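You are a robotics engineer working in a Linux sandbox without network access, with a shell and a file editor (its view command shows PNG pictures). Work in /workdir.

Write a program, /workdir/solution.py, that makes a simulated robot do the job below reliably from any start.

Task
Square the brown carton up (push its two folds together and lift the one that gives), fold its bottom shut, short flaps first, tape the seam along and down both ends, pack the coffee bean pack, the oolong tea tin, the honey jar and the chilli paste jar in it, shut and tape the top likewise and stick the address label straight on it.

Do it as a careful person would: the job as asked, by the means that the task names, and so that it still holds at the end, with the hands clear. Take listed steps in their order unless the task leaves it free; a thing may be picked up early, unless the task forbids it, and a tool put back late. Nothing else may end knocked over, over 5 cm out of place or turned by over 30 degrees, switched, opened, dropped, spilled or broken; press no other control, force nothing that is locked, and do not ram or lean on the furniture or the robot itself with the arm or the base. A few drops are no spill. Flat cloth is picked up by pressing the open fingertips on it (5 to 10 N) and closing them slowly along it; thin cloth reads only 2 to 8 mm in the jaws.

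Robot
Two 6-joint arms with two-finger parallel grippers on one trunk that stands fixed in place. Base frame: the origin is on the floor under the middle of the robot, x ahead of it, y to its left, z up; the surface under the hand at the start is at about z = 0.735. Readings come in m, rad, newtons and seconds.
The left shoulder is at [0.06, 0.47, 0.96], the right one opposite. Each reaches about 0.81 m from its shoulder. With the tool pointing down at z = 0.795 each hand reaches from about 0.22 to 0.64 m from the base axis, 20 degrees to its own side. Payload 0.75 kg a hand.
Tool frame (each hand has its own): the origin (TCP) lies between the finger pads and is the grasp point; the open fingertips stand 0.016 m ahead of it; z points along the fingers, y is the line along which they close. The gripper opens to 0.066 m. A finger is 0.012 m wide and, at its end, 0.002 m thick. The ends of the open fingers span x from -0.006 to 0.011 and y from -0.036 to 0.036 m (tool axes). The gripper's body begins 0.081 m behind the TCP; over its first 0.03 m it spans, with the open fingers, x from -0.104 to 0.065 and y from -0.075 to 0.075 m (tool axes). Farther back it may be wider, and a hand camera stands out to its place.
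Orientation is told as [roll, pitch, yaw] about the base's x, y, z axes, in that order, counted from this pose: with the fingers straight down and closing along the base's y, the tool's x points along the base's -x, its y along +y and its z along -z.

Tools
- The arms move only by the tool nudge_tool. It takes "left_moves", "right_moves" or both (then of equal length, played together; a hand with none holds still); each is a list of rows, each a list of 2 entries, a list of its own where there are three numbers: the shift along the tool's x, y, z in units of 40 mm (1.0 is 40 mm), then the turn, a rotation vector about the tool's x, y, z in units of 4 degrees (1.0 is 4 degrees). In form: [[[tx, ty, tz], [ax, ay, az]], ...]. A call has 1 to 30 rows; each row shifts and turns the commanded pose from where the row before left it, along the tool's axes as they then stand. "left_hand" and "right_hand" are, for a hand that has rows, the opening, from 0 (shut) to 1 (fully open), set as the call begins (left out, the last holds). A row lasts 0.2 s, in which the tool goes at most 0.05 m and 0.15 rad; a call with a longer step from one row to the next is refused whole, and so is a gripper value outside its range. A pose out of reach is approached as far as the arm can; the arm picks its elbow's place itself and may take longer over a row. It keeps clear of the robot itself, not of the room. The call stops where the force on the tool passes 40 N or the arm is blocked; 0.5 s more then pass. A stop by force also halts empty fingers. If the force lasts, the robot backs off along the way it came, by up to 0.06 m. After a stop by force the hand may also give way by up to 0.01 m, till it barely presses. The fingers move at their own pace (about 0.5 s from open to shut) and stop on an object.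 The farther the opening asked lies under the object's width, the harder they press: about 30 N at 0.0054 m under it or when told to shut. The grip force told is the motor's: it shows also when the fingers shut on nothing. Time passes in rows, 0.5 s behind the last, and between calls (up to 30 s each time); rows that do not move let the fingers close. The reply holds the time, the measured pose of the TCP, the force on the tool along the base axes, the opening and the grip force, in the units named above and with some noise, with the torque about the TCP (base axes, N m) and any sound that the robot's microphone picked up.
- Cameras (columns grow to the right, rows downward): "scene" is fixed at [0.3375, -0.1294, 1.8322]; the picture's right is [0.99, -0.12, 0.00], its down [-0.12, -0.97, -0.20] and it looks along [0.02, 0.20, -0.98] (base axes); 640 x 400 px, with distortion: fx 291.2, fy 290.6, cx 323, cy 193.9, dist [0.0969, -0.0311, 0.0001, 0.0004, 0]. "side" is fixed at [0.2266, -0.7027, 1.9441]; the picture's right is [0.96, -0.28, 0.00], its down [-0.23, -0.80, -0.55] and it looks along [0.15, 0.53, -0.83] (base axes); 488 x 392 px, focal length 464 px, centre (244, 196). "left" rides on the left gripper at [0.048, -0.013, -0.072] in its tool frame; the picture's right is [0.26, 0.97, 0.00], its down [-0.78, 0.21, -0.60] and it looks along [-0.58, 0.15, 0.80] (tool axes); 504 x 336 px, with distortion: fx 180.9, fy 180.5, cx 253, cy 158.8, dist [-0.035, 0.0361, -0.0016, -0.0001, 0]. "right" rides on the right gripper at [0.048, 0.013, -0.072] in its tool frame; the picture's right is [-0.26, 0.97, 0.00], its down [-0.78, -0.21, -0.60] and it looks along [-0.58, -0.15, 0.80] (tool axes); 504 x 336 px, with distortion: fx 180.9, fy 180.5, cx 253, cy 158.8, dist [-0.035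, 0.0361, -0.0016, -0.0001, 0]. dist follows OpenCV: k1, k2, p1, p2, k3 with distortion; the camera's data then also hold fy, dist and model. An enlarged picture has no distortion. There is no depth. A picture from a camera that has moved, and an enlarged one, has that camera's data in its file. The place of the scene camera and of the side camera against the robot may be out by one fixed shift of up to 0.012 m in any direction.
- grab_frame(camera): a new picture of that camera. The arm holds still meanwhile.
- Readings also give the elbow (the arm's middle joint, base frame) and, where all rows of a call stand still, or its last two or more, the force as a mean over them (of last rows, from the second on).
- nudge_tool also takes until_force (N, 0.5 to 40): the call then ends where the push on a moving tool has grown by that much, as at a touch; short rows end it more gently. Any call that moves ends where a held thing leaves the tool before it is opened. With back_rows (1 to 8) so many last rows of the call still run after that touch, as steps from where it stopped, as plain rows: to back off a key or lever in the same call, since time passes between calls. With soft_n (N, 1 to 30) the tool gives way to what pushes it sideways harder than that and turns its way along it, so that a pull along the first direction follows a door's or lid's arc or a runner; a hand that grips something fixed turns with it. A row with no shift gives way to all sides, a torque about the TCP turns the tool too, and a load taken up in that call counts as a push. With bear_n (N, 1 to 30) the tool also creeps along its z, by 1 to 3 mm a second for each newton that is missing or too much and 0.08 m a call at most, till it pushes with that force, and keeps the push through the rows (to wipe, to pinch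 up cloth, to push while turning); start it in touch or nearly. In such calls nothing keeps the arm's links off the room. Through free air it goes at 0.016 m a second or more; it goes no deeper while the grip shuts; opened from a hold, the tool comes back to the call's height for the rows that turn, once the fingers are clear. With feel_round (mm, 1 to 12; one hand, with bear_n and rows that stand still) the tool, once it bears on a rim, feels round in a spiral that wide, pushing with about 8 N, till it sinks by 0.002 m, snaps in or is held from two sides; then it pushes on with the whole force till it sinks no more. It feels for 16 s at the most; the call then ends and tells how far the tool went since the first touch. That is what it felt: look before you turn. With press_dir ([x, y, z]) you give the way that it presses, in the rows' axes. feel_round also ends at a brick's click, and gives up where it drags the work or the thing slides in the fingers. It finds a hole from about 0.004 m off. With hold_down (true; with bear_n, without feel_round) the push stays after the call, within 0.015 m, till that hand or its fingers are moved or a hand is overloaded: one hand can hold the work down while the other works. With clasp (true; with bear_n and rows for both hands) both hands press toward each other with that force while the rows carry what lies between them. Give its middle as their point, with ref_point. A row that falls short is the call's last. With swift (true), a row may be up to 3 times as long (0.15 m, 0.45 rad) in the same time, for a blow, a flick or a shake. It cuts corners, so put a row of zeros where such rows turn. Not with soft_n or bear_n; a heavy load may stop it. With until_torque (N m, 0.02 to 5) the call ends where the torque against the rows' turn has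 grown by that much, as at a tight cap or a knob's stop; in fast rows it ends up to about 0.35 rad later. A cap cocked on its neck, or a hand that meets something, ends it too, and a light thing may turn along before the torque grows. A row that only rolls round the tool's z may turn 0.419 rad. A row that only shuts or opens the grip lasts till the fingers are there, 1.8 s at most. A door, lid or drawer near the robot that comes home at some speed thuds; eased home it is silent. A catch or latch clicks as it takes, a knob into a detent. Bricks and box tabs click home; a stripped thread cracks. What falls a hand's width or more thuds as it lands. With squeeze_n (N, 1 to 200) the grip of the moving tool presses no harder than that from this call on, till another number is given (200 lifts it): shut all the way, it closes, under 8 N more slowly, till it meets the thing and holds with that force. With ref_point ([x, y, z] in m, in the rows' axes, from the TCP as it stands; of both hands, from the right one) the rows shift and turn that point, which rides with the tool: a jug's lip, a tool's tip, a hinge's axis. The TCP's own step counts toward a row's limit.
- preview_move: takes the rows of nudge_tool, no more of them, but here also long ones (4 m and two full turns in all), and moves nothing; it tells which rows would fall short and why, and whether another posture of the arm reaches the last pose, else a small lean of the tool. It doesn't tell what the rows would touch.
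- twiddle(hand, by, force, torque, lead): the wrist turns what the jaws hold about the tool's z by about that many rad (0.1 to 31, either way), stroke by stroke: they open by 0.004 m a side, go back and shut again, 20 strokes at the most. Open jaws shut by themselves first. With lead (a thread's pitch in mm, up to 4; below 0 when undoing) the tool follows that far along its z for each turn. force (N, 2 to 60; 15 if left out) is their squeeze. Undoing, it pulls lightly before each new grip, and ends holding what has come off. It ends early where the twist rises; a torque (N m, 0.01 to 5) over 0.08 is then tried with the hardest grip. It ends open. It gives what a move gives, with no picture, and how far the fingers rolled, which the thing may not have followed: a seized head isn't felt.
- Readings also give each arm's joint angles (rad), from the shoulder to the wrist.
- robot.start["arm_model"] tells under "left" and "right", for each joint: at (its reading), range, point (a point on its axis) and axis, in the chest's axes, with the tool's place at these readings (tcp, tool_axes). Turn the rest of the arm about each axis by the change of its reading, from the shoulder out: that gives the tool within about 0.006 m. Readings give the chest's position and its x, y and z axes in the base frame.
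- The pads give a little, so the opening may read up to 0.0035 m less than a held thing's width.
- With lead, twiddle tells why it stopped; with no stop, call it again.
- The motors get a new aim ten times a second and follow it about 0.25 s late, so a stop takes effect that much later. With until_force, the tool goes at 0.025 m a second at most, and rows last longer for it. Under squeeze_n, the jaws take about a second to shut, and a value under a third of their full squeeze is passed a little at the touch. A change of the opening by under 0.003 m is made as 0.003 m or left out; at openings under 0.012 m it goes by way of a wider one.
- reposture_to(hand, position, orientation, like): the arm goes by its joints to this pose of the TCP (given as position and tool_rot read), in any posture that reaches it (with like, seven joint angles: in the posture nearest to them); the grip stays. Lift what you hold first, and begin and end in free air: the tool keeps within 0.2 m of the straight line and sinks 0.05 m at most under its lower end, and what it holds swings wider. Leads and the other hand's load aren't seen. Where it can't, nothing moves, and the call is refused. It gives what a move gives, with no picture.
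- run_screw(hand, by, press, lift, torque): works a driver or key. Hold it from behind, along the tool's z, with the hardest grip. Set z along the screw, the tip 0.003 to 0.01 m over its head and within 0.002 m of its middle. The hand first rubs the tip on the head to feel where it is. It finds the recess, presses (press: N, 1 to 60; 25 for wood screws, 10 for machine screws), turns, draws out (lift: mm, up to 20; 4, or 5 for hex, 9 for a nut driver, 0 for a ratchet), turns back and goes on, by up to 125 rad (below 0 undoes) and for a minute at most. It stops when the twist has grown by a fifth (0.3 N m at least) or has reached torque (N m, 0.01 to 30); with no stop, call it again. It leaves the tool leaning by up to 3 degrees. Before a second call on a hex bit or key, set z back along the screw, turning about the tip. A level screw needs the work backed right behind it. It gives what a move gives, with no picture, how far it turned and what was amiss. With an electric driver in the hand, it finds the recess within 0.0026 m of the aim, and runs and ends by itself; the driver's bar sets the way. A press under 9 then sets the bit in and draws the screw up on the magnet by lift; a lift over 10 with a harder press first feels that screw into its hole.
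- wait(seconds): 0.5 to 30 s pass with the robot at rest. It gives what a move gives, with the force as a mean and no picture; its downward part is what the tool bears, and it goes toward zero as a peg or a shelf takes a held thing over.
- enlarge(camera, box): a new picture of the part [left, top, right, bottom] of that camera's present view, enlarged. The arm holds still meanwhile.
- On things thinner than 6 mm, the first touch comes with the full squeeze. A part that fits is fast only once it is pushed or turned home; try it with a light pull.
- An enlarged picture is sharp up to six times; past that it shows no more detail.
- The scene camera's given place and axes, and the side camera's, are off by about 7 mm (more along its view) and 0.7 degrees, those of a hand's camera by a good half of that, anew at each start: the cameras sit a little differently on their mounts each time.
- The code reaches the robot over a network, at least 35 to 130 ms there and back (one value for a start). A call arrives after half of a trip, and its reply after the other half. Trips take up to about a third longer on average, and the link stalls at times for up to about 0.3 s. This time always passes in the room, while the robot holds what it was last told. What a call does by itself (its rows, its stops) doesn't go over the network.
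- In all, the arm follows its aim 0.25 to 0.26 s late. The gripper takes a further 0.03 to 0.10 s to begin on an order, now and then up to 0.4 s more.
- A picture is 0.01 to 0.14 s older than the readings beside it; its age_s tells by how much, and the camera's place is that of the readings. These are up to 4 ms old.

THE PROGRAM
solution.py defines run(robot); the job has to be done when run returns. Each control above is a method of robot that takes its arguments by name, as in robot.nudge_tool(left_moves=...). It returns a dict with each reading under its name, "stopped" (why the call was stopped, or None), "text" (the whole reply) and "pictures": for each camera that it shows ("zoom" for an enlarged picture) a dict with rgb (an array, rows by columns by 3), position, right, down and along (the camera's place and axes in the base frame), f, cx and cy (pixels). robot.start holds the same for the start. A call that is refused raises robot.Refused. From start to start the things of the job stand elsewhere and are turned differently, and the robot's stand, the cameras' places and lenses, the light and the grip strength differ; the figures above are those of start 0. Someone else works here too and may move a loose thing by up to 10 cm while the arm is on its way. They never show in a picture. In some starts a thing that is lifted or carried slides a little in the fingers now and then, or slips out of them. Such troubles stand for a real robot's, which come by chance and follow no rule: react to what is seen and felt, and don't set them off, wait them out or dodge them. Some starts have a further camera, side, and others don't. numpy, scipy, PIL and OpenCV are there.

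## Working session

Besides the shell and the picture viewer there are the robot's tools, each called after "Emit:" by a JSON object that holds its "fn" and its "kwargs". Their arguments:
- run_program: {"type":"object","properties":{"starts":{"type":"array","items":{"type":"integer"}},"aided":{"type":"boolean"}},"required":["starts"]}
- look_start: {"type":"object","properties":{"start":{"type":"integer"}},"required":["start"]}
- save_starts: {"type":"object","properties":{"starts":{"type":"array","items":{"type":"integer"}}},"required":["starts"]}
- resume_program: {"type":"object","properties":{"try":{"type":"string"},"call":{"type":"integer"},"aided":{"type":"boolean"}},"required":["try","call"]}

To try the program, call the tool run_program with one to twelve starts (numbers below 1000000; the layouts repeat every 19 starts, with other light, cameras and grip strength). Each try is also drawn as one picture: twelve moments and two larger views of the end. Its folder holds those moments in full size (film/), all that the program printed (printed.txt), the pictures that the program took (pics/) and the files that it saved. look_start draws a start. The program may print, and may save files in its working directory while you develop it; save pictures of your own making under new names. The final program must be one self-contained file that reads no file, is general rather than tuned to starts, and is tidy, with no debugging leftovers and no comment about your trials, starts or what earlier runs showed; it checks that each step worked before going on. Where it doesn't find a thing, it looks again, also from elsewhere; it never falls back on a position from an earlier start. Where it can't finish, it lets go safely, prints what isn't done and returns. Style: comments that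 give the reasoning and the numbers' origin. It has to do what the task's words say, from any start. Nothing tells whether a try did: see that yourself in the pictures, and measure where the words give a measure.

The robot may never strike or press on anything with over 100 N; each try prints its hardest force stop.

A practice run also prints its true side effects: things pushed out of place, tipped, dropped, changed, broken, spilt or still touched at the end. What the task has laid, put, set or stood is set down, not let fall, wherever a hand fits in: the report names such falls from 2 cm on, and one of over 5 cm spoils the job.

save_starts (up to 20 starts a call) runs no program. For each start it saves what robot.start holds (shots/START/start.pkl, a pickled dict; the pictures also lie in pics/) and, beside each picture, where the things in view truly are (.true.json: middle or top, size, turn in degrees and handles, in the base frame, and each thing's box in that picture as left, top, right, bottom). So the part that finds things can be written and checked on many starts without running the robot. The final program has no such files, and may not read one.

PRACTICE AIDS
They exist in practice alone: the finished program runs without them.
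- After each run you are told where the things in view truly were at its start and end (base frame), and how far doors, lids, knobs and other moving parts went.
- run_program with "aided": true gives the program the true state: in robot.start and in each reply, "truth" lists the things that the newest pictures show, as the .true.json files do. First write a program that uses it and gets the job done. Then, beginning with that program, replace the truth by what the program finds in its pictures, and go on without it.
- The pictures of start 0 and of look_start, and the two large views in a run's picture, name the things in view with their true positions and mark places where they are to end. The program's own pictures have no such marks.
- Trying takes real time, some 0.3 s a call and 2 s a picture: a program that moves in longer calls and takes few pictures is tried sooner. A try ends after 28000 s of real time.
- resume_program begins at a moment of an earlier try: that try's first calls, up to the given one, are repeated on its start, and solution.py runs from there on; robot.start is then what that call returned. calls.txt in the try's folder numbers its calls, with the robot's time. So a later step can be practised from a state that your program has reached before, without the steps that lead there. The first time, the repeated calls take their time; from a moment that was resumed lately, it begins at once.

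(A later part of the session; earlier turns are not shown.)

```bash
cd /workdir; cat src/c5_eyes.py; cat build.py
```

```text
FOUND = 0.52        # the finders score 0.64 to 1 on their thing, and under 0.45 by chance


class Eyes:
    """Finds the things, keeps their last poses and enters them into the room."""

    FINDERS = {"carton": find_flat, "gun": find_gun, "label": find_label,
               **{name: partial(find_good, name=name) for name in GOODS}}
    BOXES = {"gun": [(0 * Z, vec(0.054, 0.054, GUN_HALF), 0.054), (vec(-0.125, -0.026, 0), vec(0.065, 0.01, 0.02)),
                     (vec(0.085, -0.045, 0), vec(0.033, 0.028, GUN_HALF), 0.02), (vec(-0.05, -0.005, -0.026), vec(0.022, 0.027, 0.003))],
             "label": [(vec(0.026, 0, -0.0375), vec(0.059, 0.06, 0.0375)), (0 * Z, LABEL)],
             **{name: [(Z * size[2] / 2, vec(*size[:3]) / 2, size[0] / 2 * (size[0] == size[1]))] for name, size in GOODS.items()}}

    def __init__(self, rig):
        self.rig, self.room, self.cameras = rig, rig.room, Cameras(rig)
        self.at, self.wood, self.corner = {}, None, None
        self.carton, self.others = Carton(BASE), []     # the carton as it should be, and as it may be if a step has gone wrong
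        self.quality, self.edges = 0.0, None    # how well its edges showed at the last look, and that picture's edges
        self.unsure = []                        # the things that the survey did not show clearly

    def expect(self, **changes):
        """Notes what a step should have made of the carton."""
        self.others = [self.carton] + self.others[:1]
        self.enter_carton(self.carton._replace(**changes))

    def expect_lying(self, fold, skew):
        """The same for a carton that has been opened, which may have sprung back by any angle."""
        self.expect(**lying_at(fold, skew))
        self.others = [self.carton._replace(**lying_at(fold, other)) for other in (0, 20, 40, 58, 72, 86) if abs(other - skew) > 8]

    def enter_carton(self, carton):
        self.carton, self.room.things["carton"] = carton, carton.boxes()

    def enter(self, name, pose):
        if name == "carton":
            self.enter_carton(flat_carton(pose))
        else:
            self.at[name] = pose
            self.room.put(name, pose, *self.BOXES[name])

    def take_stock(self):
        """Finds all things. Returns the plan of the table and, for its pixels, the heights of the level faces."""
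        views = self.cameras.survey()
        table = Plan(views, vec(0.52, 0.12, TABLE), (0.36, 0.8))
        self.wood = wood_tints(Plan(views, vec(0.48, 0.1, TABLE), (0.17, 0.5)))
        self.corner = find_corner(table, self.wood)
        # The end of a wooden wall abuts on the table's left side, from 0.29 m behind that corner.
        self.room.put("wall", (self.corner, np.eye(3)), (vec(0.48, 0.25, 0.5), vec(0.2, 0.255, 1)))
        self.unsure = []
        for name, finder in self.FINDERS.items():
            # Gun and label are sought where the right hand reaches, the goods where the left does; all before the leaflet.
            y = {"carton": 0.1, "gun": -0.25, "label": -0.25}.get(name, min(0.45, self.corner[1] - 0.2))
            score, pose = finder(views, self.wood, vec(self.corner[0] + 0.19, y), (0.2, 0.45 if name == "carton" else 0.32))
            P('   STOCK', name, round(score, 2), pose[0], round(heading(pose[1][:, 0]) / DEG, 1))  # DEV
            if score < FOUND:
                self.unsure.append(name)
            self.enter(name, pose)
        tray = self.enter_tray(views)
        foot = find_leaflet(table, self.wood)
        if foot:
            self.room.put("leaflet", (foot[0], foot[1] @ rot_y(27 * DEG)), (vec(0.02, 0, 0.15), vec(0.02, 0.22, 0.15)))

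        def hidden(*names):
            return grown(table.cover(self.room.corners(*names)), 4)

        seen, flat = Colours(table.rgb, self.wood), self.carton.flat()
        wood = grown(grown((np.abs(seen.yellow) < 0.15) & (np.abs(seen.warm) < 0.2) & (seen.light > -0.7) & table.shown, 10), -10)
        heights = np.where(wood & ~hidden("tray", "leaflet", *self.FINDERS) & (table.grid[..., 0] > self.corner[0] + 0.005), TABLE, np.nan)
        # The flat carton's upper side rises from 7 mm at its left fold to 12 mm over the 0.15 m of its narrow wall.
        rise = np.clip((FLAT[1] - (table.grid - flat[0]) @ flat[1][:, 1]) / 0.15, 0, 1)
        for face, covered, z in (([placed(flat, block(0, FLAT))], hidden("gun", *GOODS), TABLE + 0.007 + 0.0052 * rise),
                                 ([placed(tray, block(0, vec(0.078, 0.078, 0)))], hidden(*GOODS), TRAY_FLOOR),
                                 ([placed(self.at["label"], block(0, LABEL))], hidden(), LABEL_HEIGHT)):
            heights = np.where(grown(table.cover(face), -3) & ~covered, z, heights)
        return table, heights

    def enter_tray(self, views):
        middle = np.mean([self.at[name][0] for name in GOODS], axis=0)
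        tray = find_tray(views, self.wood, middle, self.room.corners(*GOODS))
        self.room.put("tray", tray, (0 * Z, TRAY, 0.015))
        return tray

    def scene(self, centre, radius):
        """An enlarged picture of the scene camera, with the arms masked out."""
        view = self.cameras.zoom(centre, radius)
        if view is None:
            raise Trouble("something has got out of the scene camera's view")
        view.hidden = view.behind(np.concatenate([self.rig.arm_balls(hand) for hand in HANDS]))
        return view

    def close_up(self, hand):
        """A hand camera's picture, with its own fingers and the other arm masked out."""
        view, q = self.cameras.from_hand(hand)
        tool, half = self.rig.arms[hand].tool(q), self.rig.width(hand) / 2
        finger = np.r_[block(vec(0, half + 0.002, TIP), vec(0.007, 0.003, 0)), block(vec(0, half + 0.012, -0.04), vec(0.02, 0.013, 0))]
        view.hidden = view.cover([placed(tool, finger * vec(1, side, 1)) for side in (1, -1)]) | view.behind(self.rig.arm_balls(other_hand(hand)))
        return view

    def hides(self, balls, name):
        """The share of a thing that balls hide from the scene camera."""
        view = self.cameras.whole()
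        thing = view.cover(self.room.corners(name))
        return (thing & view.behind(balls)).sum() / max(thing.sum(), 1)

    def view_of(self, name, wide):
        """A picture of the scene camera round a thing; if wide, as far as someone may have moved it."""
        if name == "carton":
            return self.scene(place(self.carton.top, -Z * 0.04), 0.36 if wide else 0.25)
        view = self.scene(self.at[name][0], (0.28 if name == "gun" else 0.2) if wide else 0.17)
        view.hidden |= view.cover(self.room.corners("carton"))
        return view

    def find(self, name, view, wide, wood=None):
        """Looks for a thing in a picture, near its last place or widely round it. Enters it if it is there."""
        wood = wood or self.wood
        if name == "carton":
            return self.find_carton(view, wide, wood)
        near = self.at[name][0]
        reach = (0.24 if name == "gun" else 0.17) if wide else 0.08
        score, pose = self.FINDERS[name]([view], wood, near, (reach + 0.1 * (name == "gun"),) * 2)
        self.told(name, view, score, pose, wide)  # DEV
        if score > FOUND:
            self.enter(name, pose)
        return score > FOUND

    def find_carton(self, view, wide, wood):
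        tracker, fits = Tracker(view, wood), []
        for guess in [self.carton] + self.others:
            flaps = 0 if guess.lies() or guess.upper[0] == 90 else 60 if wide else 36
            fits.append(tracker.fit(guess, *((132, 45) if wide else (36, 12)), (-8, 0, 8) if guess.lies() else (0,), flaps))
        quality, carton = max(fits, key=lambda fit: fit[0] + 0.015 * (fit is fits[0]))
        if carton.skew > 83:
            score, flat = find_flat([view], wood, carton.lid()[0][0], (0.3, 0.35))
            carton, quality = flat_carton(flat), max(quality, 0.2) * (score > 0.8)
        self.told("carton", view, quality, carton, wide, [round(fit[0], 2) for fit in fits])  # DEV
        if quality < 0.17 + 0.02 * wide or carton.lid()[0][0][0] < self.corner[0]:
            return False
        self.others, self.quality, self.edges = [], tracker.quality(carton), tracker
        self.enter_carton(carton)
        self.review(tracker)
        return True

    def in_place(self, name, edges, least=0.07, within=0.006):
        """Whether a picture shows the outline of a small thing that near to where it should be."""
        lines = placed(self.at[name], outline(name))
        tried = np.array(list(product(np.arange(-5, 6) * 0.003, repeat=2)))
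        evidence, shift = edges.best(lambda numbers: lines + vec(*numbers, 0), tried, vec(0.002, 0.002))
        self.seen = name, round(evidence, 2), np.round(shift * 1000)  # DEV
        return evidence > least and norm(shift) < within

    def taped_to(self):
        """For six stretches of the seam, from right to left: whether the last look showed both edges of tape there."""
        lines = np.array([[[[np.linspace(vec(x * side, y, CARD), vec(x * side, y + 0.035, CARD), 8)]
                            for x in TAPE_HALF + np.arange(-5, 6) / 1000] for side in (1, -1)] for y in np.arange(-3, 3) * 0.035])
        evidence = self.edges.along(self.edges.fine, placed(self.carton.top, lines)).max(-1).mean(-1)
        P('   TAPE', np.round(evidence, 2))  # DEV
        return evidence > 0.14      # 0.22 to 0.35 with tape, under 0.1 on bare card

    def label_turn(self, expected):
        """By how much the label that the last look showed on the carton is turned from a pose; None if none showed.

        Only its part on the bare flap counts: glare can make the tape as white as it is."""
        plan = Plan([self.edges.view], expected[0], (0.1, 0.1))
        bare = plan.shown & ~plan.cover([placed(self.carton.top, block(Z * CARD, vec(TAPE_HALF + 0.006, LONG, 0)))])
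        white = paper(plan, self.wood) * bare
        area, pose = polished(expected, lambda p: total(white, plan.cover([placed(p, block(0, LABEL))])), (0.004, 0.004, 0.1))
        P('   LABEL', round(area), np.round((pose[0] - expected[0]) * 1000), round(wrap(heading(pose[1][:, 0]) - heading(expected[1][:, 0])) / DEG, 1))  # DEV
        return wrap(heading(pose[1][:, 0]) - heading(expected[1][:, 0])) if area > 1000 else None       # of 4400 square mm

    def review(self, edges):
        """Finds those of the carton's neighbours anew that a picture of it does not show in their places."""
        view, found = edges.view, []
        hidden = view.hidden | view.cover(self.room.corners("carton"))
        for name in [name for name in self.at if name in self.room.things]:
            pixels = view.pixels(placed(self.at[name], outline(name)))
            if view.shows(pixels).all() and not sampled(hidden, pixels).any() and not self.in_place(name, edges):
                P('   REVIEW', *self.seen)  # DEV
                found.append(self.find(name, self.view_of(name, True), True) and name in GOODS)
        if sum(found) > 1 and all(name in self.room.things for name in GOODS):
            self.enter_tray([self.scene(self.at["honey jar"][0], 0.25)])

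    def moved(self, name, hand):
        """Whether a thing is no longer where it was, now that the hand has come up to it and hides part of it."""
        if name != "carton":
            view = self.close_up(hand)
            out = not self.in_place(name, Edges(view))  # DEV
            self.told_moved(name, view, out, *self.seen[1:])  # DEV
            return not self.in_place(name, Edges(view))
        view = self.view_of(name, False)
        quality, carton = Tracker(view, self.wood).fit(self.carton, 32, 6)
        distance, angle = apart(carton.lid()[0], self.carton.lid()[0])
        self.told_moved(name, view, quality < 0.55 * self.quality or distance > 0.008 or angle > 4 * DEG, round(quality, 2), round(self.quality, 2), round(distance * 1000), round(angle / DEG, 1))  # DEV
        return quality < 0.55 * self.quality or distance > 0.008 or angle > 4 * DEG

    def gun_in_hand(self):
        """The tool's pose in the frame of the gun, which droops, slides and wobbles between the fingers; None if it does not show."""
        view, q = self.cameras.from_hand("right")
        tool, edges = self.rig.arms["right"].tool(q), Edges(view)

        def grasp(numbers):
            droop, along, up, *wobble = numbers
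            return GUN_GRASP[0] + vec(along, 0, up), rot_y(-droop) @ GUN_GRASP[1] @ rot(vec(wobble[0], 0, wobble[1]))

        for droops, alongs, ups in ((range(0, 60, 3), range(-15, 9, 3), range(-6, 12, 3)), (range(-12, 60, 4), range(-60, 12, 4), range(-8, 28, 4))):
            tried = np.array(list(product(droops, alongs, ups, [0], [0]))) * vec(DEG, 0.001, 0.001, 0, 0)
            evidence, numbers = edges.best(lambda numbers: placed(compose(tool, invert(grasp(numbers))), GUN_RIMS),
                                           tried, vec(2 * DEG, 0.002, 0.002, 2 * DEG, 2 * DEG))
            self.told_gun(view, evidence, numbers, grasp(numbers))  # DEV
            if evidence > 0.21:     # it scores 0.24 to 0.39 where it is, and up to 0.19 elsewhere
                return grasp(numbers)
        return None
#!/usr/bin/env python3
"""build.py            -> final solution.py (no DEV lines)
   build.py exp.py     -> x/full.py (sources+devtools) and solution.py = experiment importing it"""
import sys,glob,re
src=''.join(open(f).read() for f in sorted(glob.glob('/workdir/src/*.py')))
open('/workdir/x/full.py','w').write(src+'\n'+open('/workdir/x/devtools.py').read())
if len(sys.argv)>1:
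    if sys.argv[1]!='-': open('/workdir/solution.py','w').write("import sys; sys.path.insert(0,'/workdir/x')\nfrom full import *\n"+open(sys.argv[1]).read())
else:
    open('/workdir/solution.py','w').write(''.join(l for l in src.splitlines(True) if not l.rstrip().endswith('# DEV')))
```

```bash
cd /workdir; cat src/c1_view.py src/c2_cameras.py; cat e1.py; cat S
```

```text
# ------------------------------------------------------------------ pictures

class View:
    """A picture, with the true pose of its camera (axes: right, down, along)."""

    def __init__(self, picture, pose):
        self.rgb, self.pose = picture["rgb"], pose
        self.focal, self.centre = vec(picture["f"], picture.get("fy") or picture["f"]), vec(picture["cx"], picture["cy"])
        self.dist = np.zeros(5) if picture.get("dist") is None else vec(*picture["dist"])
        self.hidden = np.zeros(self.rgb.shape[:2], np.uint8)       # where something known stands in the way

    def pixels(self, points):
        """Where points (an array of any shape) show in the picture; far outside it for those beside the camera."""
        local = (points - self.pose[0]) @ self.pose[1]
        ahead = local[..., 2:] > 0.45 * np.linalg.norm(local, axis=-1, keepdims=True)
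        xy = local[..., :2] / np.where(ahead, local[..., 2:], 1)
        if self.dist.any():
            k1, k2, p1, p2, k3 = self.dist
            r2 = (xy * xy).sum(-1, keepdims=True)
            xy = xy * (1 + r2 * (k1 + r2 * (k2 + r2 * k3)) + 2 * xy @ [[p2], [p1]]) + r2 * [p2, p1]
        return np.where(ahead, xy * self.focal + self.centre, -999)

    def shows(self, pixels):
        return ((pixels > 1) & (pixels < vec(*self.rgb.shape[1::-1]) - 2)).all(-1)

    def lifted(self, points, z):
        """The points at height z that this camera sees in line with the given ones."""
        rays = points - self.pose[0]
        return self.pose[0] + rays * (z - self.pose[0][2]) / rays[..., 2:]

    def cover(self, solids):
        """The mask of the pixels that convex solids (each an array of its corners) take up."""
        return hulls(self.rgb.shape[:2], [self.pixels(solid) for solid in solids])

    def behind(self, balls):
        """The mask of the pixels that balls take up."""
        rim = circle(0, 1, 12) @ self.pose[1].T
        return self.cover([ball[:3] + rim * ball[3] for ball in balls if self.pixels(ball[:3] + rim * ball[3]).min() > -999])


class Plan:
    """A level plane as one or more pictures show it, at 1 mm a pixel. Rows run along x, columns along y."""

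    def __init__(self, views, centre, half):
        x, y = (np.arange(-round(h * 1000), round(h * 1000) + 1) / 1000 for h in half)
        self.grid = centre + np.stack(np.broadcast_arrays(x[:, None], y[None, :], 0.0), axis=-1)
        self.rgb, self.shown = np.zeros(self.grid.shape, np.uint8), np.zeros(self.grid.shape[:2], bool)
        for view in views:
            at = view.pixels(self.grid).astype(np.float32)
            has = view.shows(at)
            self.rgb[has] = cv2.remap(view.rgb, at[..., 0], at[..., 1], cv2.INTER_LINEAR)[has]
            self.shown |= has & (cv2.remap(view.hidden, at[..., 0], at[..., 1], cv2.INTER_NEAREST) == 0)
        self.eye = views[0]

    def pixels(self, points):
        return (self.eye.lifted(points, self.grid[0, 0, 2]) - self.grid[0, 0])[..., 1::-1] * 1000

    def places(self, pixels):
        return self.grid[0, 0] + np.c_[pixels[:, 1], pixels[:, 0], 0 * pixels[:, 0]] / 1000

    def cover(self, solids):
        return hulls(self.shown.shape, [self.pixels(solid) for solid in solids])

    def find(self, evidence, pattern, reach, yaws=(0,)):
        """(score, pose) where the evidence fits best to a pattern: weights as a function of the thing's own (u, v)."""
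        x, y = np.mgrid[-reach:reach + 1, -reach:reach + 1] / 1000
        best = -np.inf, None
        for yaw in np.array(yaws) * DEG:
            kernel = pattern(x * np.cos(yaw) + y * np.sin(yaw), y * np.cos(yaw) - x * np.sin(yaw)).astype(np.float32)
            score = cv2.filter2D(np.float32(evidence * self.shown), -1, kernel, borderType=cv2.BORDER_CONSTANT)
            if score.max() > best[0]:
                best = float(score.max()), (self.grid[np.unravel_index(score.argmax(), score.shape)], rot_z(yaw))
        return best


def camera_pose(picture):
    axes = np.c_[picture["right"], picture["down"], picture["along"]]
    return vec(*picture["position"]), Rotation.from_matrix(axes).as_matrix()


def hulls(shape, outlines):
    mask = np.zeros(shape, np.uint8)
    for outline in outlines:
        cv2.fillConvexPoly(mask, cv2.convexHull(np.int32(np.round(outline * 16))), 1, shift=4)
    return mask


def blur(image, sigma):
    return cv2.GaussianBlur(np.float32(image), (0, 0), sigma)


def grown(mask, by):
    """A mask grown by that many pixels, or shrunk if the number is negative."""
    change = cv2.dilate if by > 0 else cv2.erode
    return change(np.uint8(mask), np.ones((2 * abs(by) + 1,) * 2, np.uint8)) > 0


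def ramp(values, low, high):
    """-1 up to `low`, +1 from `high` on."""
    return np.clip((values - low) / (high - low) * 2 - 1, -1, 1)


def tints(rgb, sigma=0.8):
    """Light, warmth (red over green) and yellowness (green over blue), as logs: shade changes only the first."""
    log = np.log(blur(rgb, sigma) + 8)
    return log[..., 1], log[..., 0] - log[..., 1], log[..., 1] - log[..., 2]


def against(inside, outside):
    """Weights that give the mean over one region less the mean over another."""
    return inside / inside.sum() - outside / outside.sum()


def disc_pattern(radius, rim=0.008):
    return lambda u, v: against(np.hypot(u, v) < radius, np.abs(np.hypot(u, v) - radius - rim / 2) < rim / 2)


def box_pattern(half_u, half_v, rim=0.012):
    def pattern(u, v):
        out = np.maximum(np.abs(u) - half_u, np.abs(v) - half_v)
        return against(out < 0, np.abs(out - rim / 2) < rim / 2)
    return pattern


def sampled(image, pixels):
    at = np.float32(pixels).reshape(1, -1, 2)
    return cv2.remap(image, at[..., 0], at[..., 1], cv2.INTER_LINEAR, borderMode=cv2.BORDER_REPLICATE)[0]


def search(scores, spread, rounds=7, count=200):
    """The numbers, round zero within about `spread`, that score highest, and their score (cross-entropy method).

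    `scores` takes an array with one set of numbers in each row."""
    draws = np.random.default_rng(0)
    mean, root = np.zeros(len(spread)), np.diag(spread)
    for _ in range(rounds):
        tried = mean + draws.standard_normal((count, len(spread))) @ root.T
        moved = tried[np.argsort(-scores(tried))[:max(count // 8, 8)]] - mean
        root = np.linalg.cholesky(0.7 * moved.T @ moved / len(moved) + 0.15 * root @ root.T)
        mean = mean + moved.mean(0)
    return mean, float(scores(mean[None])[0])


def polished(pose, score, spread):
    """(score, pose): the best pose on the table within about `spread` (m, m, rad) of the given one."""
    change, best = search(lambda changes: np.array([score(nudged(pose, c)) for c in changes]), spread, 10, 50)
    return best, nudged(pose, change)


def total(evidence, mask):
    return cv2.mean(evidence, mask)[0] * cv2.countNonZero(mask)


class Edges:
    """How clearly a picture shows an edge at each pixel, for each of eight directions; 0 on average and where hidden."""

    WAYS = 8

    def __init__(self, view):
        self.view = view
        light, warm, yellow = tints(view.rgb)
        image = blur(np.dstack([light, 4 * warm, 1.5 * yellow]), 1)
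        slopes = [cv2.Sobel(image, -1, *order) / 8 for order in ((1, 0), (0, 1))]
        self.open = np.float32(1 - view.hidden)
        self.open[[0, -1]] = self.open[:, [0, -1]] = 0
        edges = []
        y, x = np.mgrid[-7:8, -7:8]
        for angle in np.arange(self.WAYS) * np.pi / self.WAYS:
            # The slope across a line adds up along it, while grain and print cancel.
            c, s = np.cos(angle), np.sin(angle)
            line = np.exp(-(x * c + y * s) ** 2 / 32 - (y * c - x * s) ** 2 / 0.5)
            across = cv2.filter2D(np.float32(c * slopes[1] - s * slopes[0]), -1, line / line.sum())
            strength = np.sqrt((across * across).sum(-1))
            edges.append(strength / (strength + 0.03))
        self.fine = np.array([(edge - blur(edge, 8)) * self.open for edge in edges])
        wide = [blur(cv2.dilate(edge, np.ones((3, 3))), 1.5) for edge in edges]
        self.coarse = np.array([(edge - blur(edge, 8)) * self.open for edge in wide])

    def courses(self, pixels):
        """For points along lines (the last axis but one): the lines' directions there, and the lengths between them."""
        sides = np.gradient(pixels, axis=-2)
        ways = np.round(np.arctan2(sides[..., 1], sides[..., 0]) / np.pi * self.WAYS).astype(int) % self.WAYS
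        return ways, np.minimum(np.linalg.norm(sides, axis=-1), 50)

    @staticmethod
    def read(layers, pixels, ways):
        column, row = (np.clip(np.int32(pixels[..., i] + 0.5), 0, layers.shape[2 - i] - 1) for i in (0, 1))
        return layers[ways, row, column]

    def along(self, layers, lines):
        """The mean evidence along the parts in sight of lines in the room: an array (..., line, point, 3)."""
        pixels = self.view.pixels(lines)
        ways, lengths = self.courses(pixels)
        in_sight = (self.read(self.open[None], pixels, 0) * lengths).sum((-1, -2))
        return (self.read(layers, pixels, ways) * lengths).sum((-1, -2)) / (in_sight + 20)

    def best(self, lines_of, tried, spread):
        """(evidence, numbers): the numbers, near one of those tried, for which lines_of(numbers) fit best."""
        found = []
        for index in np.argsort(-self.along(self.coarse, np.array([lines_of(numbers) for numbers in tried])))[:3]:
            numbers = tried[index]
            for layers, steps in ((self.coarse, spread), (self.fine, spread / 2)):
                lines = lines_of(numbers)
                slopes = np.array([lines_of(numbers + step) - lines for step in np.diag(steps)])
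                change, value = search(lambda c: self.along(layers, lines + np.tensordot(c, slopes, 1)) - 0.0003 * (c * c).sum(1),
                                       np.ones(len(steps)))
                numbers = numbers + change * steps
            found.append((value, numbers))
        return max(found, key=lambda pair: pair[0])


# ------------------------------------------------------------------- cameras

def features(plan, usable):
    """SIFT features of a plan: their pixels and descriptors.

    A band pass on the log of the brightness takes out exposure, shadows and the cameras' different sharpness."""
    level = np.log(plan.rgb[..., :2].mean(-1) + 10)
    band = np.uint8(128 + 127 * np.tanh((blur(level, 1.2) - blur(level, 6)) * 8))
    keys, descriptors = cv2.SIFT_create(contrastThreshold=0.02).detectAndCompute(band, np.uint8(usable))
    return np.array([(*key.pt, key.size) for key in keys]).reshape(-1, 3), descriptors


class Cameras:
    """Takes pictures, and finds the errors of the cameras' given places and of the arms' readings."""

    # Twelve postures that pin the joints' offsets down best (least expected error at the fingertips) among those that
    # keep the hand 5 cm over the things and clear of the leaflet, with its camera on the table's top.
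    POSTURES = np.array([
        (-0.1, 0.3, 1.8, 0.5, 1.5, -1.1), (0.7, 0.8, 0.7, -0.1, 1.7, -2.3), (1.2, 0.1, 2.3, -1.2, 1.3, 0.0),
        (0.6, 0.1, 2.1, 0.8, 0.5, 0.1), (0.4, 0.0, 2.2, 2.3, -0.7, -0.3), (1.0, 0.8, 1.1, 2.2, -1.5, 2.7),
        (0.8, 0.3, 2.1, 1.8, -1.4, 1.4), (0.0, -0.1, 2.4, -2.0, -0.6, -0.5), (0.8, 0.9, 0.8, -2.3, -0.9, -1.0),
        (0.9, 0.8, 1.1, -1.9, -0.5, -1.0), (0.5, 0.6, 1.2, 0.1, 1.6, 2.7), (-0.1, 0.5, 1.6, 0.5, 1.8, 0.6)])

    def __init__(self, rig):
        self.rig = rig
        pictures = rig.robot.start["pictures"]
        self.given = View(pictures["scene"], camera_pose(pictures["scene"]))
        self.scene_error = np.zeros(6)      # shift and turn of the scene camera, in base axes
        self.mount_error = {hand: np.zeros(6) for hand in HANDS}
        self.mount = {hand: compose(invert(forward(hand, rig.joints(hand))), camera_pose(pictures[hand])) for hand in HANDS}

    def scene_pose(self, given):
        return given[0] + self.scene_error[:3], rot(self.scene_error[3:]) @ given[1]

    def hand_pose(self, hand, q):
        return compose(compose(self.rig.arms[hand].tool(q), self.mount[hand]), as_pose(self.mount_error[hand]))

    def whole(self):
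        """The scene camera's first picture, for its lens and its true pose."""
        return View(self.rig.robot.start["pictures"]["scene"], self.scene_pose(self.given.pose))

    def zoom(self, centre, radius):
        """An enlarged picture of the scene camera that shows this much round a point; None if that is out of view."""
        size = vec(*self.given.rgb.shape[1::-1])
        middle = self.given.pixels(centre)
        half = np.minimum(radius * self.given.focal[0] / norm(centre - self.given.pose[0]) / size[1], 0.5) * size
        if not self.given.shows(np.clip(size / 2, middle - half[1] / 2, middle + half[1] / 2)):
            return None
        middle = np.clip(middle, half, size - half)
        box = [int(round(v)) for v in (*(middle - half), *(middle + half))]
        picture = self.rig.robot.enlarge(camera="scene", box=box)["pictures"]["zoom"]
        return View(picture, self.scene_pose(camera_pose(picture)))

    def from_hand(self, hand):
        """A hand camera's picture, and the joint readings at which it was taken."""
        self.rig.reading = self.rig.robot.wait(seconds=0.5)        # the soft arm rings for that long after a move
        picture = self.rig.robot.grab_frame(camera=hand)["pictures"][hand]
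        q = self.rig.joints(hand)
        read = postures(hand, compose(camera_pose(picture), invert(self.mount[hand])))
        q = next((p for p in read if np.abs(p - q).max() < 2 * DEG), q)
        return View(picture, self.hand_pose(hand, q)), q

    def survey(self):
        """Enlarged pictures that cover the table, at about 1 mm a pixel."""
        views = [self.zoom(vec(x, y, TABLE), 0.19) for x in (0.36, 0.63) for y in (-0.42, -0.15, 0.12, 0.39, 0.66)]
        return [view for view in views if view]

    @staticmethod
    def matches(view, spots, descriptors, reach):
        """Which of the scene camera's spots a hand's picture shows within the angle `reach` of where it should:
        (directions from the hand's camera in its own axes, the spots); None if too few agree."""
        plan = Plan([view], vec(*np.clip(view.pose[0][:2], (0.4, -0.3), (0.55, 0.5)), TABLE), (0.36, 0.5))
        near = np.linalg.norm(plan.grid - view.pose[0], axis=-1) < 3.5 * (view.pose[0][2] - TABLE)      # over 16 degrees
        at, own = features(plan, grown(plan.shown & near, -7))
        if len(at) < 12:
            return None
        rays, wanted = (directions((points - view.pose[0]) @ view.pose[1]) for points in (plan.places(at), spots))
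        found = cv2.BFMatcher().knnMatch(own, descriptors, 2, np.array([wanted @ ray > np.cos(reach) for ray in rays], np.uint8))
        pairs = np.array([(m[0].queryIdx, m[0].trainIdx) for m in found if len(m) == 2 and m[0].distance < 0.8 * m[1].distance])
        if len(pairs) < 12:
            return None
        rays, spots = rays[pairs[:, 0]], spots[pairs[:, 1]]
        agree = cv2.solvePnPRansac(spots, rays[:, :2] / rays[:, 2:], np.eye(3), None, iterationsCount=1000,
                                   reprojectionError=0.01, flags=cv2.SOLVEPNP_AP3P)[3]
        if agree is None or len(agree) < 12:
            return None
        agree = agree.ravel()[np.linspace(0, len(agree) - 1, min(len(agree), 60)).astype(int)]
        return rays[agree], pairs[agree, 1]

    def corrected(self, spots):
        """Where spots of known height truly are that the scene camera's given pose puts at these places."""
        scene = self.scene_pose(self.given.pose)[0]
        lines = (spots - self.given.pose[0]) @ rot(self.scene_error[3:]).T
        return scene + lines * (spots[:, 2:] - scene[2]) / lines[:, 2:]

    def fit(self, sights, units):
        """Sets all errors so that the hands' cameras and the scene camera agree on the spots.

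        Each sight is (hand, joint readings, the joints' last ways, rays, spots). The unknowns are counted in units of
        their spread: the task's figures for cameras and joints, 4 mm for a shoulder's place, 0.1 degrees of backlash.
        Returns them and the median angle that is left between the cameras."""
        spread = np.r_[[0.01] * 3, [0.012] * 3, np.tile(np.repeat([0.06, 0.004, 0.007, 0.004, 0.002], [6, 3, 3, 3, 6]), 2)]

        def misfit(units):
            errors = units * spread
            self.scene_error, backlash, out = errors[:6], {}, []
            for hand, own in zip(HANDS, errors[6:].reshape(2, -1)):
                arm = self.rig.arms[hand]
                arm.offset, self.mount_error[hand], arm.base, backlash[hand] = np.split(own, [6, 12, 15])
            for hand, q, way, rays, spots in sights:
                at, axes = self.hand_pose(hand, q + backlash[hand] * way)
                out.append(directions((self.corrected(spots) - at) @ axes) - rays)
            return np.concatenate(out)

        for loss in ("soft_l1", "cauchy"):
            units = least_squares(lambda units: np.r_[misfit(units).ravel() * 200, units / 2], units, loss=loss, max_nfev=15).x
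        return units, float(np.median(np.linalg.norm(misfit(units), axis=1)))

    def calibrate(self, table, heights, looks):
        """Matches the hands' pictures (hand, view, joint readings, ways) to the plan of the table where `heights` has
        a number: first within the 14 degrees that the errors may make, then within 2 of what the first round gave."""
        at, descriptors = features(table, np.isfinite(heights))
        spots = table.eye.lifted(table.places(at), heights[np.int32(at[:, 1] + 0.5), np.int32(at[:, 0] + 0.5), None])
        units = np.zeros(48)
        for reach in (14 * DEG, 2 * DEG):
            sights = []
            for hand, view, q, way in looks:
                view.pose = self.hand_pose(hand, q)
                found = self.matches(view, self.corrected(spots), descriptors, reach)
                sights += [(hand, q, way, found[0], spots[found[1]])] if found else []
            units, left = self.fit(sights, units)
            P('   CAL', len(spots), [len(s[3]) for s in sights], sum(s[0] == 'left' for s in sights), round(left * 181, 2), np.round(self.scene_error[:3] * 1e3), np.round(self.scene_error[3:] / DEG, 2))  # DEV
        return sights, left
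def run(robot):
    job=new_job(robot); go(job,None,os.environ.get('LAST'))
#!/bin/bash
# S RUN FROMSTEP N start... : condensed logs
r=$1; f=$2; n=$3; shift 3
for s in "$@"; do echo == $s; sed -n "/STEP $f/,\$p" runs/${r}_start$s/log.txt | grep -v "^CK\|CHOICE.* 1.0 \|LOOK${X:+\|$X}" | sed 's/up \[0 0 0 0\] low \[0 0 0 0\]//; s/low \[0 0 0 0\]//; s/array//g; s/  */ /g; s/\[ /[/g; s/(\[/[/g; s/\])/]/g' | cut -c1-${C:-160} | head -$n; done
```

```bash
cd /workdir; cat dry; grep -n "def \|^class " x/devtools.py; ls x | tr '\n' ' '
```

```text
#!/bin/bash
# dry START... : kinematic dry run of solution.py; logs in /tmp/dry/START/log.txt
one() { mkdir -p /tmp/dry/$1; cd /tmp/dry/$1; rm -f *; DRY=1 OMP_NUM_THREADS=1 python3 -c "
import runpy,sys,time; sys.path.insert(0,'/workdir/x'); import full
t=time.time(); f=full.Fake($1); runpy.run_path('/workdir/solution.py')['run'](f)
low=[' '.join(l.split()[1:]) for l in open('log.txt') if 'CHOICE' in l and ' 1.0 ' not in l]
print('layout $1 sim %d s cpu %d s'%(f.rows*.2,time.time()-t),'; '.join(l.split(' (')[0] for l in low))" 2>&1 | tail -${T:-4} | cut -c1-${C:-400}; }
export -f one; printf '%s\n' "$@" | xargs -P2 -I{} bash -c 'one {}'
7:def P(*a):
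11:def log_move(rig,hands,tag=None):
25:def log_choice(what,best): _M[0]=best[0]; P('   CHOICE',what,round(best[0],2),best[1] and np.round(best[1][0],3) if isinstance(best[1] and best[1][0],float) else str(best[1] and (tuple(np.round(best[1][0][1:],3)) if isinstance(best[1][0],Opening) else best[1][0])).replace('np.float64',''))
27:def mine(t):
34:class Counted:
35:    def __init__(s,robot,n=0): s._r=robot; s.n=n; s.start=robot.start; s.Refused=robot.Refused; s.truth={}; s._t(robot.start)
36:    def _t(s,r):
38:    def __getattr__(s,k):
40:        def g(**kw):
43:def truths(start):
49:def true_pose(T,name):
57:def true_carton(T,guess):
74:def show(c):
77:def gunpose(rig,grasp,hand='right'):
82:    def mk(x): return grasp[0]+vec(x[0],0,x[1]),rot_y(x[2])@grasp[1]@rot(vec(x[3],0,x[4]))
83:    def res(x):
89:def pack_view(v):
91:def records(path):
97:def unpack(r):
100:class Recording:
103:    def record(s,kind,name,view,**more):
109:    def carton_view(s): return s.cameras.zoom(place(s.carton.top,-Z*.04),.24)
110:    def note(s,tag,skew=None):
117:    def stage(s,name):
121:def cerr(c,r):
127:class DevEyes(Recording,Eyes):
129:    def told(s,name,view,score,pose,wide,more=''):
134:    def told_moved(s,name,view,out,*more):
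136:    def told_gun(s,view,evidence,numbers,grasp):
139:class DryEyes(Recording,Eyes):
140:    def view_of(s,*a): pass
141:    def expect(s,**c):
146:    def find(s,name,*a): return name!='label' or 'label' in s.room.things
147:    def moved(s,*a): return False
148:    def taped_to(s): return np.ones(6,bool)
149:    def label_turn(s,e): return 0.
150:    def in_place(s,*a): return True
151:    def gun_in_hand(s): return GUN_GRASP[0],rot_y(-float(os.environ.get('PHI',27))*DEG)@GUN_GRASP[1]
152:def fit_frame(eyes):
156:def new_job(robot,kind=DevEyes,cache=True):
174:def resume(robot,run,name,kind=None):
181:def go(job,first=None,last=None):
194:class Fake:
197:    def __init__(s,start):
200:    def _go(s,**kw):
208:def _init2(s,*a): _init(s,*a); Fake.rig=s
211:def _track2(s,poses,start):
221:def explain(s,options,routes_of,what,skip,opening):
236:def _choose2(s,options,routes_of,what,skip=(),opening=None):
```

```bash
cd /workdir; sed -n '43,56p;139,207p' x/devtools.py; cat x/lays.py | head -40; ls x/lay shots | head -60 | tr '\n' ' '
```

```text
def truths(start):
    tr={}
    for f in glob.glob(f'/workdir/shots/{start%19}/pics/*.true.json')+glob.glob(f'/workdir/shots/{start%19+19}/pics/*.true.json'):
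        d=json.load(open(f))
        for t in (d if isinstance(d,list) else d.get('things',d)): tr[t['name']]=t
    return {n:mine(t) for n,t in tr.items()}
def true_pose(T,name):
    "pose in my conventions of gun, label, flat carton, goods"
    t=T.get({'gun':'red tape gun','label':'address label','carton':'brown carton'}.get(name,name))
    if not t: return None
    c=vec(*t['centre']); R=rot_z((t['yaw']+(90 if name in('label','carton') else 0))*DEG)
    if name=='gun': return c-R@vec(-.036,-.0095,0),R
    if name=='carton': return vec(*(c+R@vec(0,-.075,0))[:2],TABLE+FLAT[2]),R
    return (c,R) if name=='label' else (c-Z*GOODS[name][2]/2,R)
class DryEyes(Recording,Eyes):
    def view_of(s,*a): pass
    def expect(s,**c):
        Eyes.expect(s,**c); k=float(os.environ.get('NOISE',0)); who=sys._getframe(1).f_code.co_name
        if k and who not in('hold','fold_long','strip','expect_lying') or k and c.get('upper')==(48,48,60,60) or k and who=='expect_lying' and c['skew']==3:
            k*=.3 if who=='push' else 2 if s.carton.lies() else 1
            s.enter_carton(s.carton.changed(np.r_[np.random.uniform(-1,1,3)*[10,10,6]*k,np.zeros(5)]))
    def find(s,name,*a): return name!='label' or 'label' in s.room.things
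    def moved(s,*a): return False
    def taped_to(s): return np.ones(6,bool)
    def label_turn(s,e): return 0.
    def in_place(s,*a): return True
    def gun_in_hand(s): return GUN_GRASP[0],rot_y(-float(os.environ.get('PHI',27))*DEG)@GUN_GRASP[1]
def fit_frame(eyes):
    eyes.rig.robot.grab_frame(camera='scene'); T=eyes.rig.robot.truth
    pairs=[(true_pose(T,n)[0][:2],p[0][:2]) for n,p in [*eyes.at.items(),('carton',eyes.carton.flat())] if true_pose(T,n)]; a,b=map(np.array,zip(*pairs))
    f=least_squares(lambda x:(a@rot_z(x[0]*DEG)[:2,:2].T+x[1:]-b).ravel()*1000,np.zeros(3),loss='soft_l1'); FRAME[:]=f.x; P('FRAME',f.x,'res',np.round(f.fun))
def new_job(robot,kind=DevEyes,cache=True):
    if DRY:
        rig=Rig(Counted(robot)); eyes=DryEyes(rig); job=eyes.job=Job(rig,eyes); rig.check_hold=lambda:None
        rig.room.things,eyes.at,eyes.corner,eyes.carton=pickle.load(open(f'/workdir/x/lay/{robot.number%19}.pkl','rb')); eyes.enter('carton',eyes.at.pop('carton')); job.gun_home=eyes.at['gun']; job.park(*HANDS); return job
    rig=Rig(Counted(robot)); eyes=kind(rig); job=eyes.job=Job(rig,eyes); c=eyes.cameras
    f='/workdir/x/cache/%s.pkl'%'_'.join('%.4f'%v for v in c.given.pose[0])
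    if cache and os.path.exists(f):
        c.scene_error,c.mount_error,arms=pickle.load(open(f,'rb'))
        for h in HANDS: rig.arms[h].offset,rig.arms[h].base=arms[h]
        rig.room.put("all", BASE, (vec(0.6, 0, 0.78), vec(0.6, 1, 0.05)), (vec(0.8, 0, 0.87), vec(0.17, 0.8, 0.17)),(vec(0.8, 0.8, 1), vec(0.31, 0.29, 1)))
        job.park(*HANDS); rig.room.remove('all'); eyes.take_stock(); job.gun_home=eyes.at['gun']
    else:
        job.get_ready()
        out=(c.scene_error,c.mount_error,{h:(rig.arms[h].offset,rig.arms[h].base) for h in HANDS})
        try: pickle.dump(out,open(f,'wb'))
        except OSError: pickle.dump(out,open('cache_'+os.path.basename(f),'wb'))
    if robot.start.get('truth'): fit_frame(eyes)
    eyes.stage('ready'); return job
def resume(robot,run,name,kind=None):
    job,n,FRAME[:]=pickle.load(open(f'/workdir/runs/{run}/ck_{name}.pkl','rb'))
    job.rig.robot=Counted(robot,n); Fake.rig=job.rig; job.looked=None
    if kind: job.eyes.__class__=kind
    job.again=False
    for a in job.rig.arms.values(): a.way_in=[a.goal]
    return job
def go(job,first=None,last=None):
    names='ready square up1 carry1 short1 long1 tape1a turn1 tape1b gun1 lay up2 carry2 splay coffee chilli honey oolong unsplay short2 long2 tape2a turn2 tape2b gun2 back label smooth'.split()
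    steps=[(n,*s[1:]) for n,s in zip(names,job.steps(),strict=True)]
    for name,*step in steps[names.index(first) if first else 1:names.index(last)+1 if last else None]:
        job.eyes.step=name; P('STEP',name)
        try: job.attempt(name,*step)
        except Exception as e:
            if not isinstance(e,Trouble): P(traceback.format_exc()); DRY and traceback.print_exc()
            P('TROUBLE',name,e); job.eyes.note('trouble')
            if DRY: print('TROUBLE',name,e)
            return False
        job.eyes.stage(name)
    job.park(*HANDS); job.eyes.note('end'); P('DONE'); return True
class Fake:
    "kinematic stand-in for dry runs of experiments"
    Refused=type('Refused',(Exception,),{})
    def __init__(s,start):
        s.number=start; s.start=pickle.load(open(f'/workdir/shots/{start%19}/start.pkl','rb')); s.start.pop('truth',0)
        s.r=dict(s.start); s.r['text']=''; s.r['stopped']=None; s.rows=0
    def _go(s,**kw):
        for h in HANDS:
            s.r[h+'_joint angles']=np.insert(Fake.rig.arms[h].goal,2,0); s.r[h+'_position']=forward(h,Fake.rig.arms[h].goal)[0]
            if h+'_hand' in kw: s.r[h+'_width']=kw[h+'_hand']*MAX_OPENING
        s.rows+=max(len(kw.get('left_moves',[])),len(kw.get('right_moves',[])))+3; s.r['time']=s.rows*.2
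        return dict(s.r)
    nudge_tool=reposture_to=wait=_go
_init=Rig.__init__
from full import *
ims=[]
for L in range(19):
    things,at,corner,carton=pickle.load(open(f'lay/{L}.pkl','rb'))
    im=np.full((240,520,3),255,np.uint8); px=lambda p:np.int32(np.c_[(0.78-p[...,1])*400,(0.75-p[...,0])*400])
    for v in np.arange(-.5,.8,.1): cv2.line(im,tuple(px(vec(0,v,0)[None])[0]),tuple(px(vec(1,v,0)[None])[0]),(150,150,150) if abs(v)<.01 else (230,230,230))
    for v in np.arange(.2,.8,.1): cv2.line(im,tuple(px(vec(v,-1,0)[None])[0]),tuple(px(vec(v,1,0)[None])[0]),(150,150,150) if abs(v-.4)<.01 else (230,230,230))
    for n,bs in things.items():
        if n in('table','mast'): continue
        for pose,half,r in bs:
            if r>.9*half[0]: pts=circle(pose[0],half[0])
            else: pts=placed(pose,block(0,half))
            cv2.polylines(im,[cv2.convexHull(px(pts))],True,{'carton':(0,100,200),'gun':(0,0,255),'coffee bean pack':(0,160,0),'oolong tea tin':(0,200,200)}.get(n,(0,0,0)))
    cv2.line(im,tuple(px(corner[None])[0]),tuple(px(vec(corner[0],-1,0)[None])[0]),(255,0,0))
    cv2.putText(im,str(L),(480,25),0,.8,(0,0,0),2); cv2.rectangle(im,(0,0),(519,239),0); ims.append(im)
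    f=at['carton']; print(L,'edge %.3f'%corner[0],'flat',f[0][:2],round(heading(f[1][:,0])/DEG),'gun',at['gun'][0][:2],round(heading(at['gun'][1][:,0])/DEG),'label',at['label'][0][:2],round(heading(at['label'][1][:,0])/DEG),'tray',things['tray'][0][0][0][:2])
ims+=[ims[0]*0]*2
cv2.imwrite('/workdir/v/m.png',np.vstack([np.hstack(ims[i:i+3]) for i in range(0,21,3)]))
shots: 0 1 10 11 12 13 14 15 16 17 18 19 2 20 21 22 23 24 25 26 27 28 29 3 30 31 32 33 34 35 36 37 4 5 6 7 8 9  x/lay: 0.pkl 1.pkl 10.pkl 11.pkl 12.pkl 13.pkl 14.pkl 15.pkl 16.pkl 17.pkl 18.pkl 2.pkl 3.pkl 4.pkl 5.pkl 6.pkl 7.pkl 8.pkl 9.pkl 
```

```bash
cd /workdir/x; python3 lays.py
```

```text
0 edge 0.285 flat [0.4309 0.0127] 0 gun [ 0.507  -0.2291] -3 label [ 0.4611 -0.3931] 1 tray [0.419  0.4428]
1 edge 0.213 flat [ 0.3689 -0.0429] 2 gun [ 0.4577 -0.2832] -1 label [ 0.3846 -0.452 ] 0 tray [0.3775 0.404 ]
2 edge 0.270 flat [0.4154 0.0162] -6 gun [ 0.4905 -0.2338] 2 label [ 0.444 -0.392] 0 tray [0.394  0.3267]
3 edge 0.220 flat [ 0.3734 -0.0699] -1 gun [ 0.453  -0.3072] 2 label [ 0.3964 -0.471 ] 0 tray [0.4607 0.2555]
4 edge 0.211 flat [ 0.3755 -0.0282] 6 gun [ 0.4345 -0.2723] 5 label [ 0.386 -0.443] 0 tray [0.3755 0.3265]
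5 edge 0.286 flat [0.4173 0.0098] -12 gun [ 0.5264 -0.2479] 1 label [ 0.4591 -0.3977] 0 tray [0.5038 0.4007]
6 edge 0.278 flat [0.4519 0.1582] 1 gun [ 0.5095 -0.0847] 3 label [ 0.4544 -0.2529] 1 tray [0.4273 0.4768]
7 edge 0.237 flat [0.3751 0.0583] -1 gun [ 0.4664 -0.1765] 4 label [ 0.4069 -0.3493] -1 tray [0.3963 0.461 ]
8 edge 0.214 flat [0.363  0.1077] -2 gun [ 0.4346 -0.1469] 1 label [ 0.3843 -0.2969] -1 tray [0.3543 0.4373]
9 edge 0.337 flat [ 0.5035 -0.0455] 6 gun [ 0.56  -0.312] 3 label [ 0.5178 -0.4788] 0 tray [0.5128 0.343 ]
10 edge 0.257 flat [0.4307 0.1053] 1 gun [ 0.497  -0.1552] 1 label [ 0.4325 -0.3015] 0 tray [0.4145 0.534 ]
11 edge 0.315 flat [ 0.4866 -0.0637] 0 gun [ 0.5299 -0.3168] 2 label [ 0.482  -0.4739] 0 tray [0.544  0.3433]
12 edge 0.296 flat [0.4569 0.1505] -4 gun [ 0.5131 -0.121 ] 0 label [ 0.4743 -0.279 ] 0 tray [0.4883 0.5325]
13 edge 0.227 flat [0.3815 0.1851] -3 gun [ 0.4632 -0.0779] -2 label [ 0.397  -0.2366] 0 tray [0.373 0.577]
14 edge 0.249 flat [0.3922 0.0108] -5 gun [ 0.4811 -0.2305] -3 label [ 0.4199 -0.3852] 1 tray [0.5315 0.453 ]
15 edge 0.288 flat [0.4514 0.0931] 3 gun [ 0.5066 -0.1595] 3 label [ 0.462  -0.3159] 0 tray [0.4768 0.4128]
16 edge 0.262 flat [0.4066 0.0625] -3 gun [ 0.4726 -0.1754] 1 label [ 0.4354 -0.3331] 0 tray [0.4828 0.3932]
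17 edge 0.262 flat [0.4376 0.0108] 0 gun [ 0.4766 -0.2274] -4 label [ 0.4391 -0.4028] 1 tray [0.3827 0.3815]
18 edge 0.237 flat [0.3925 0.1021] 12 gun [ 0.4622 -0.1416] -1 label [ 0.4125 -0.3045] 0 tray [0.3912 0.4795]
```

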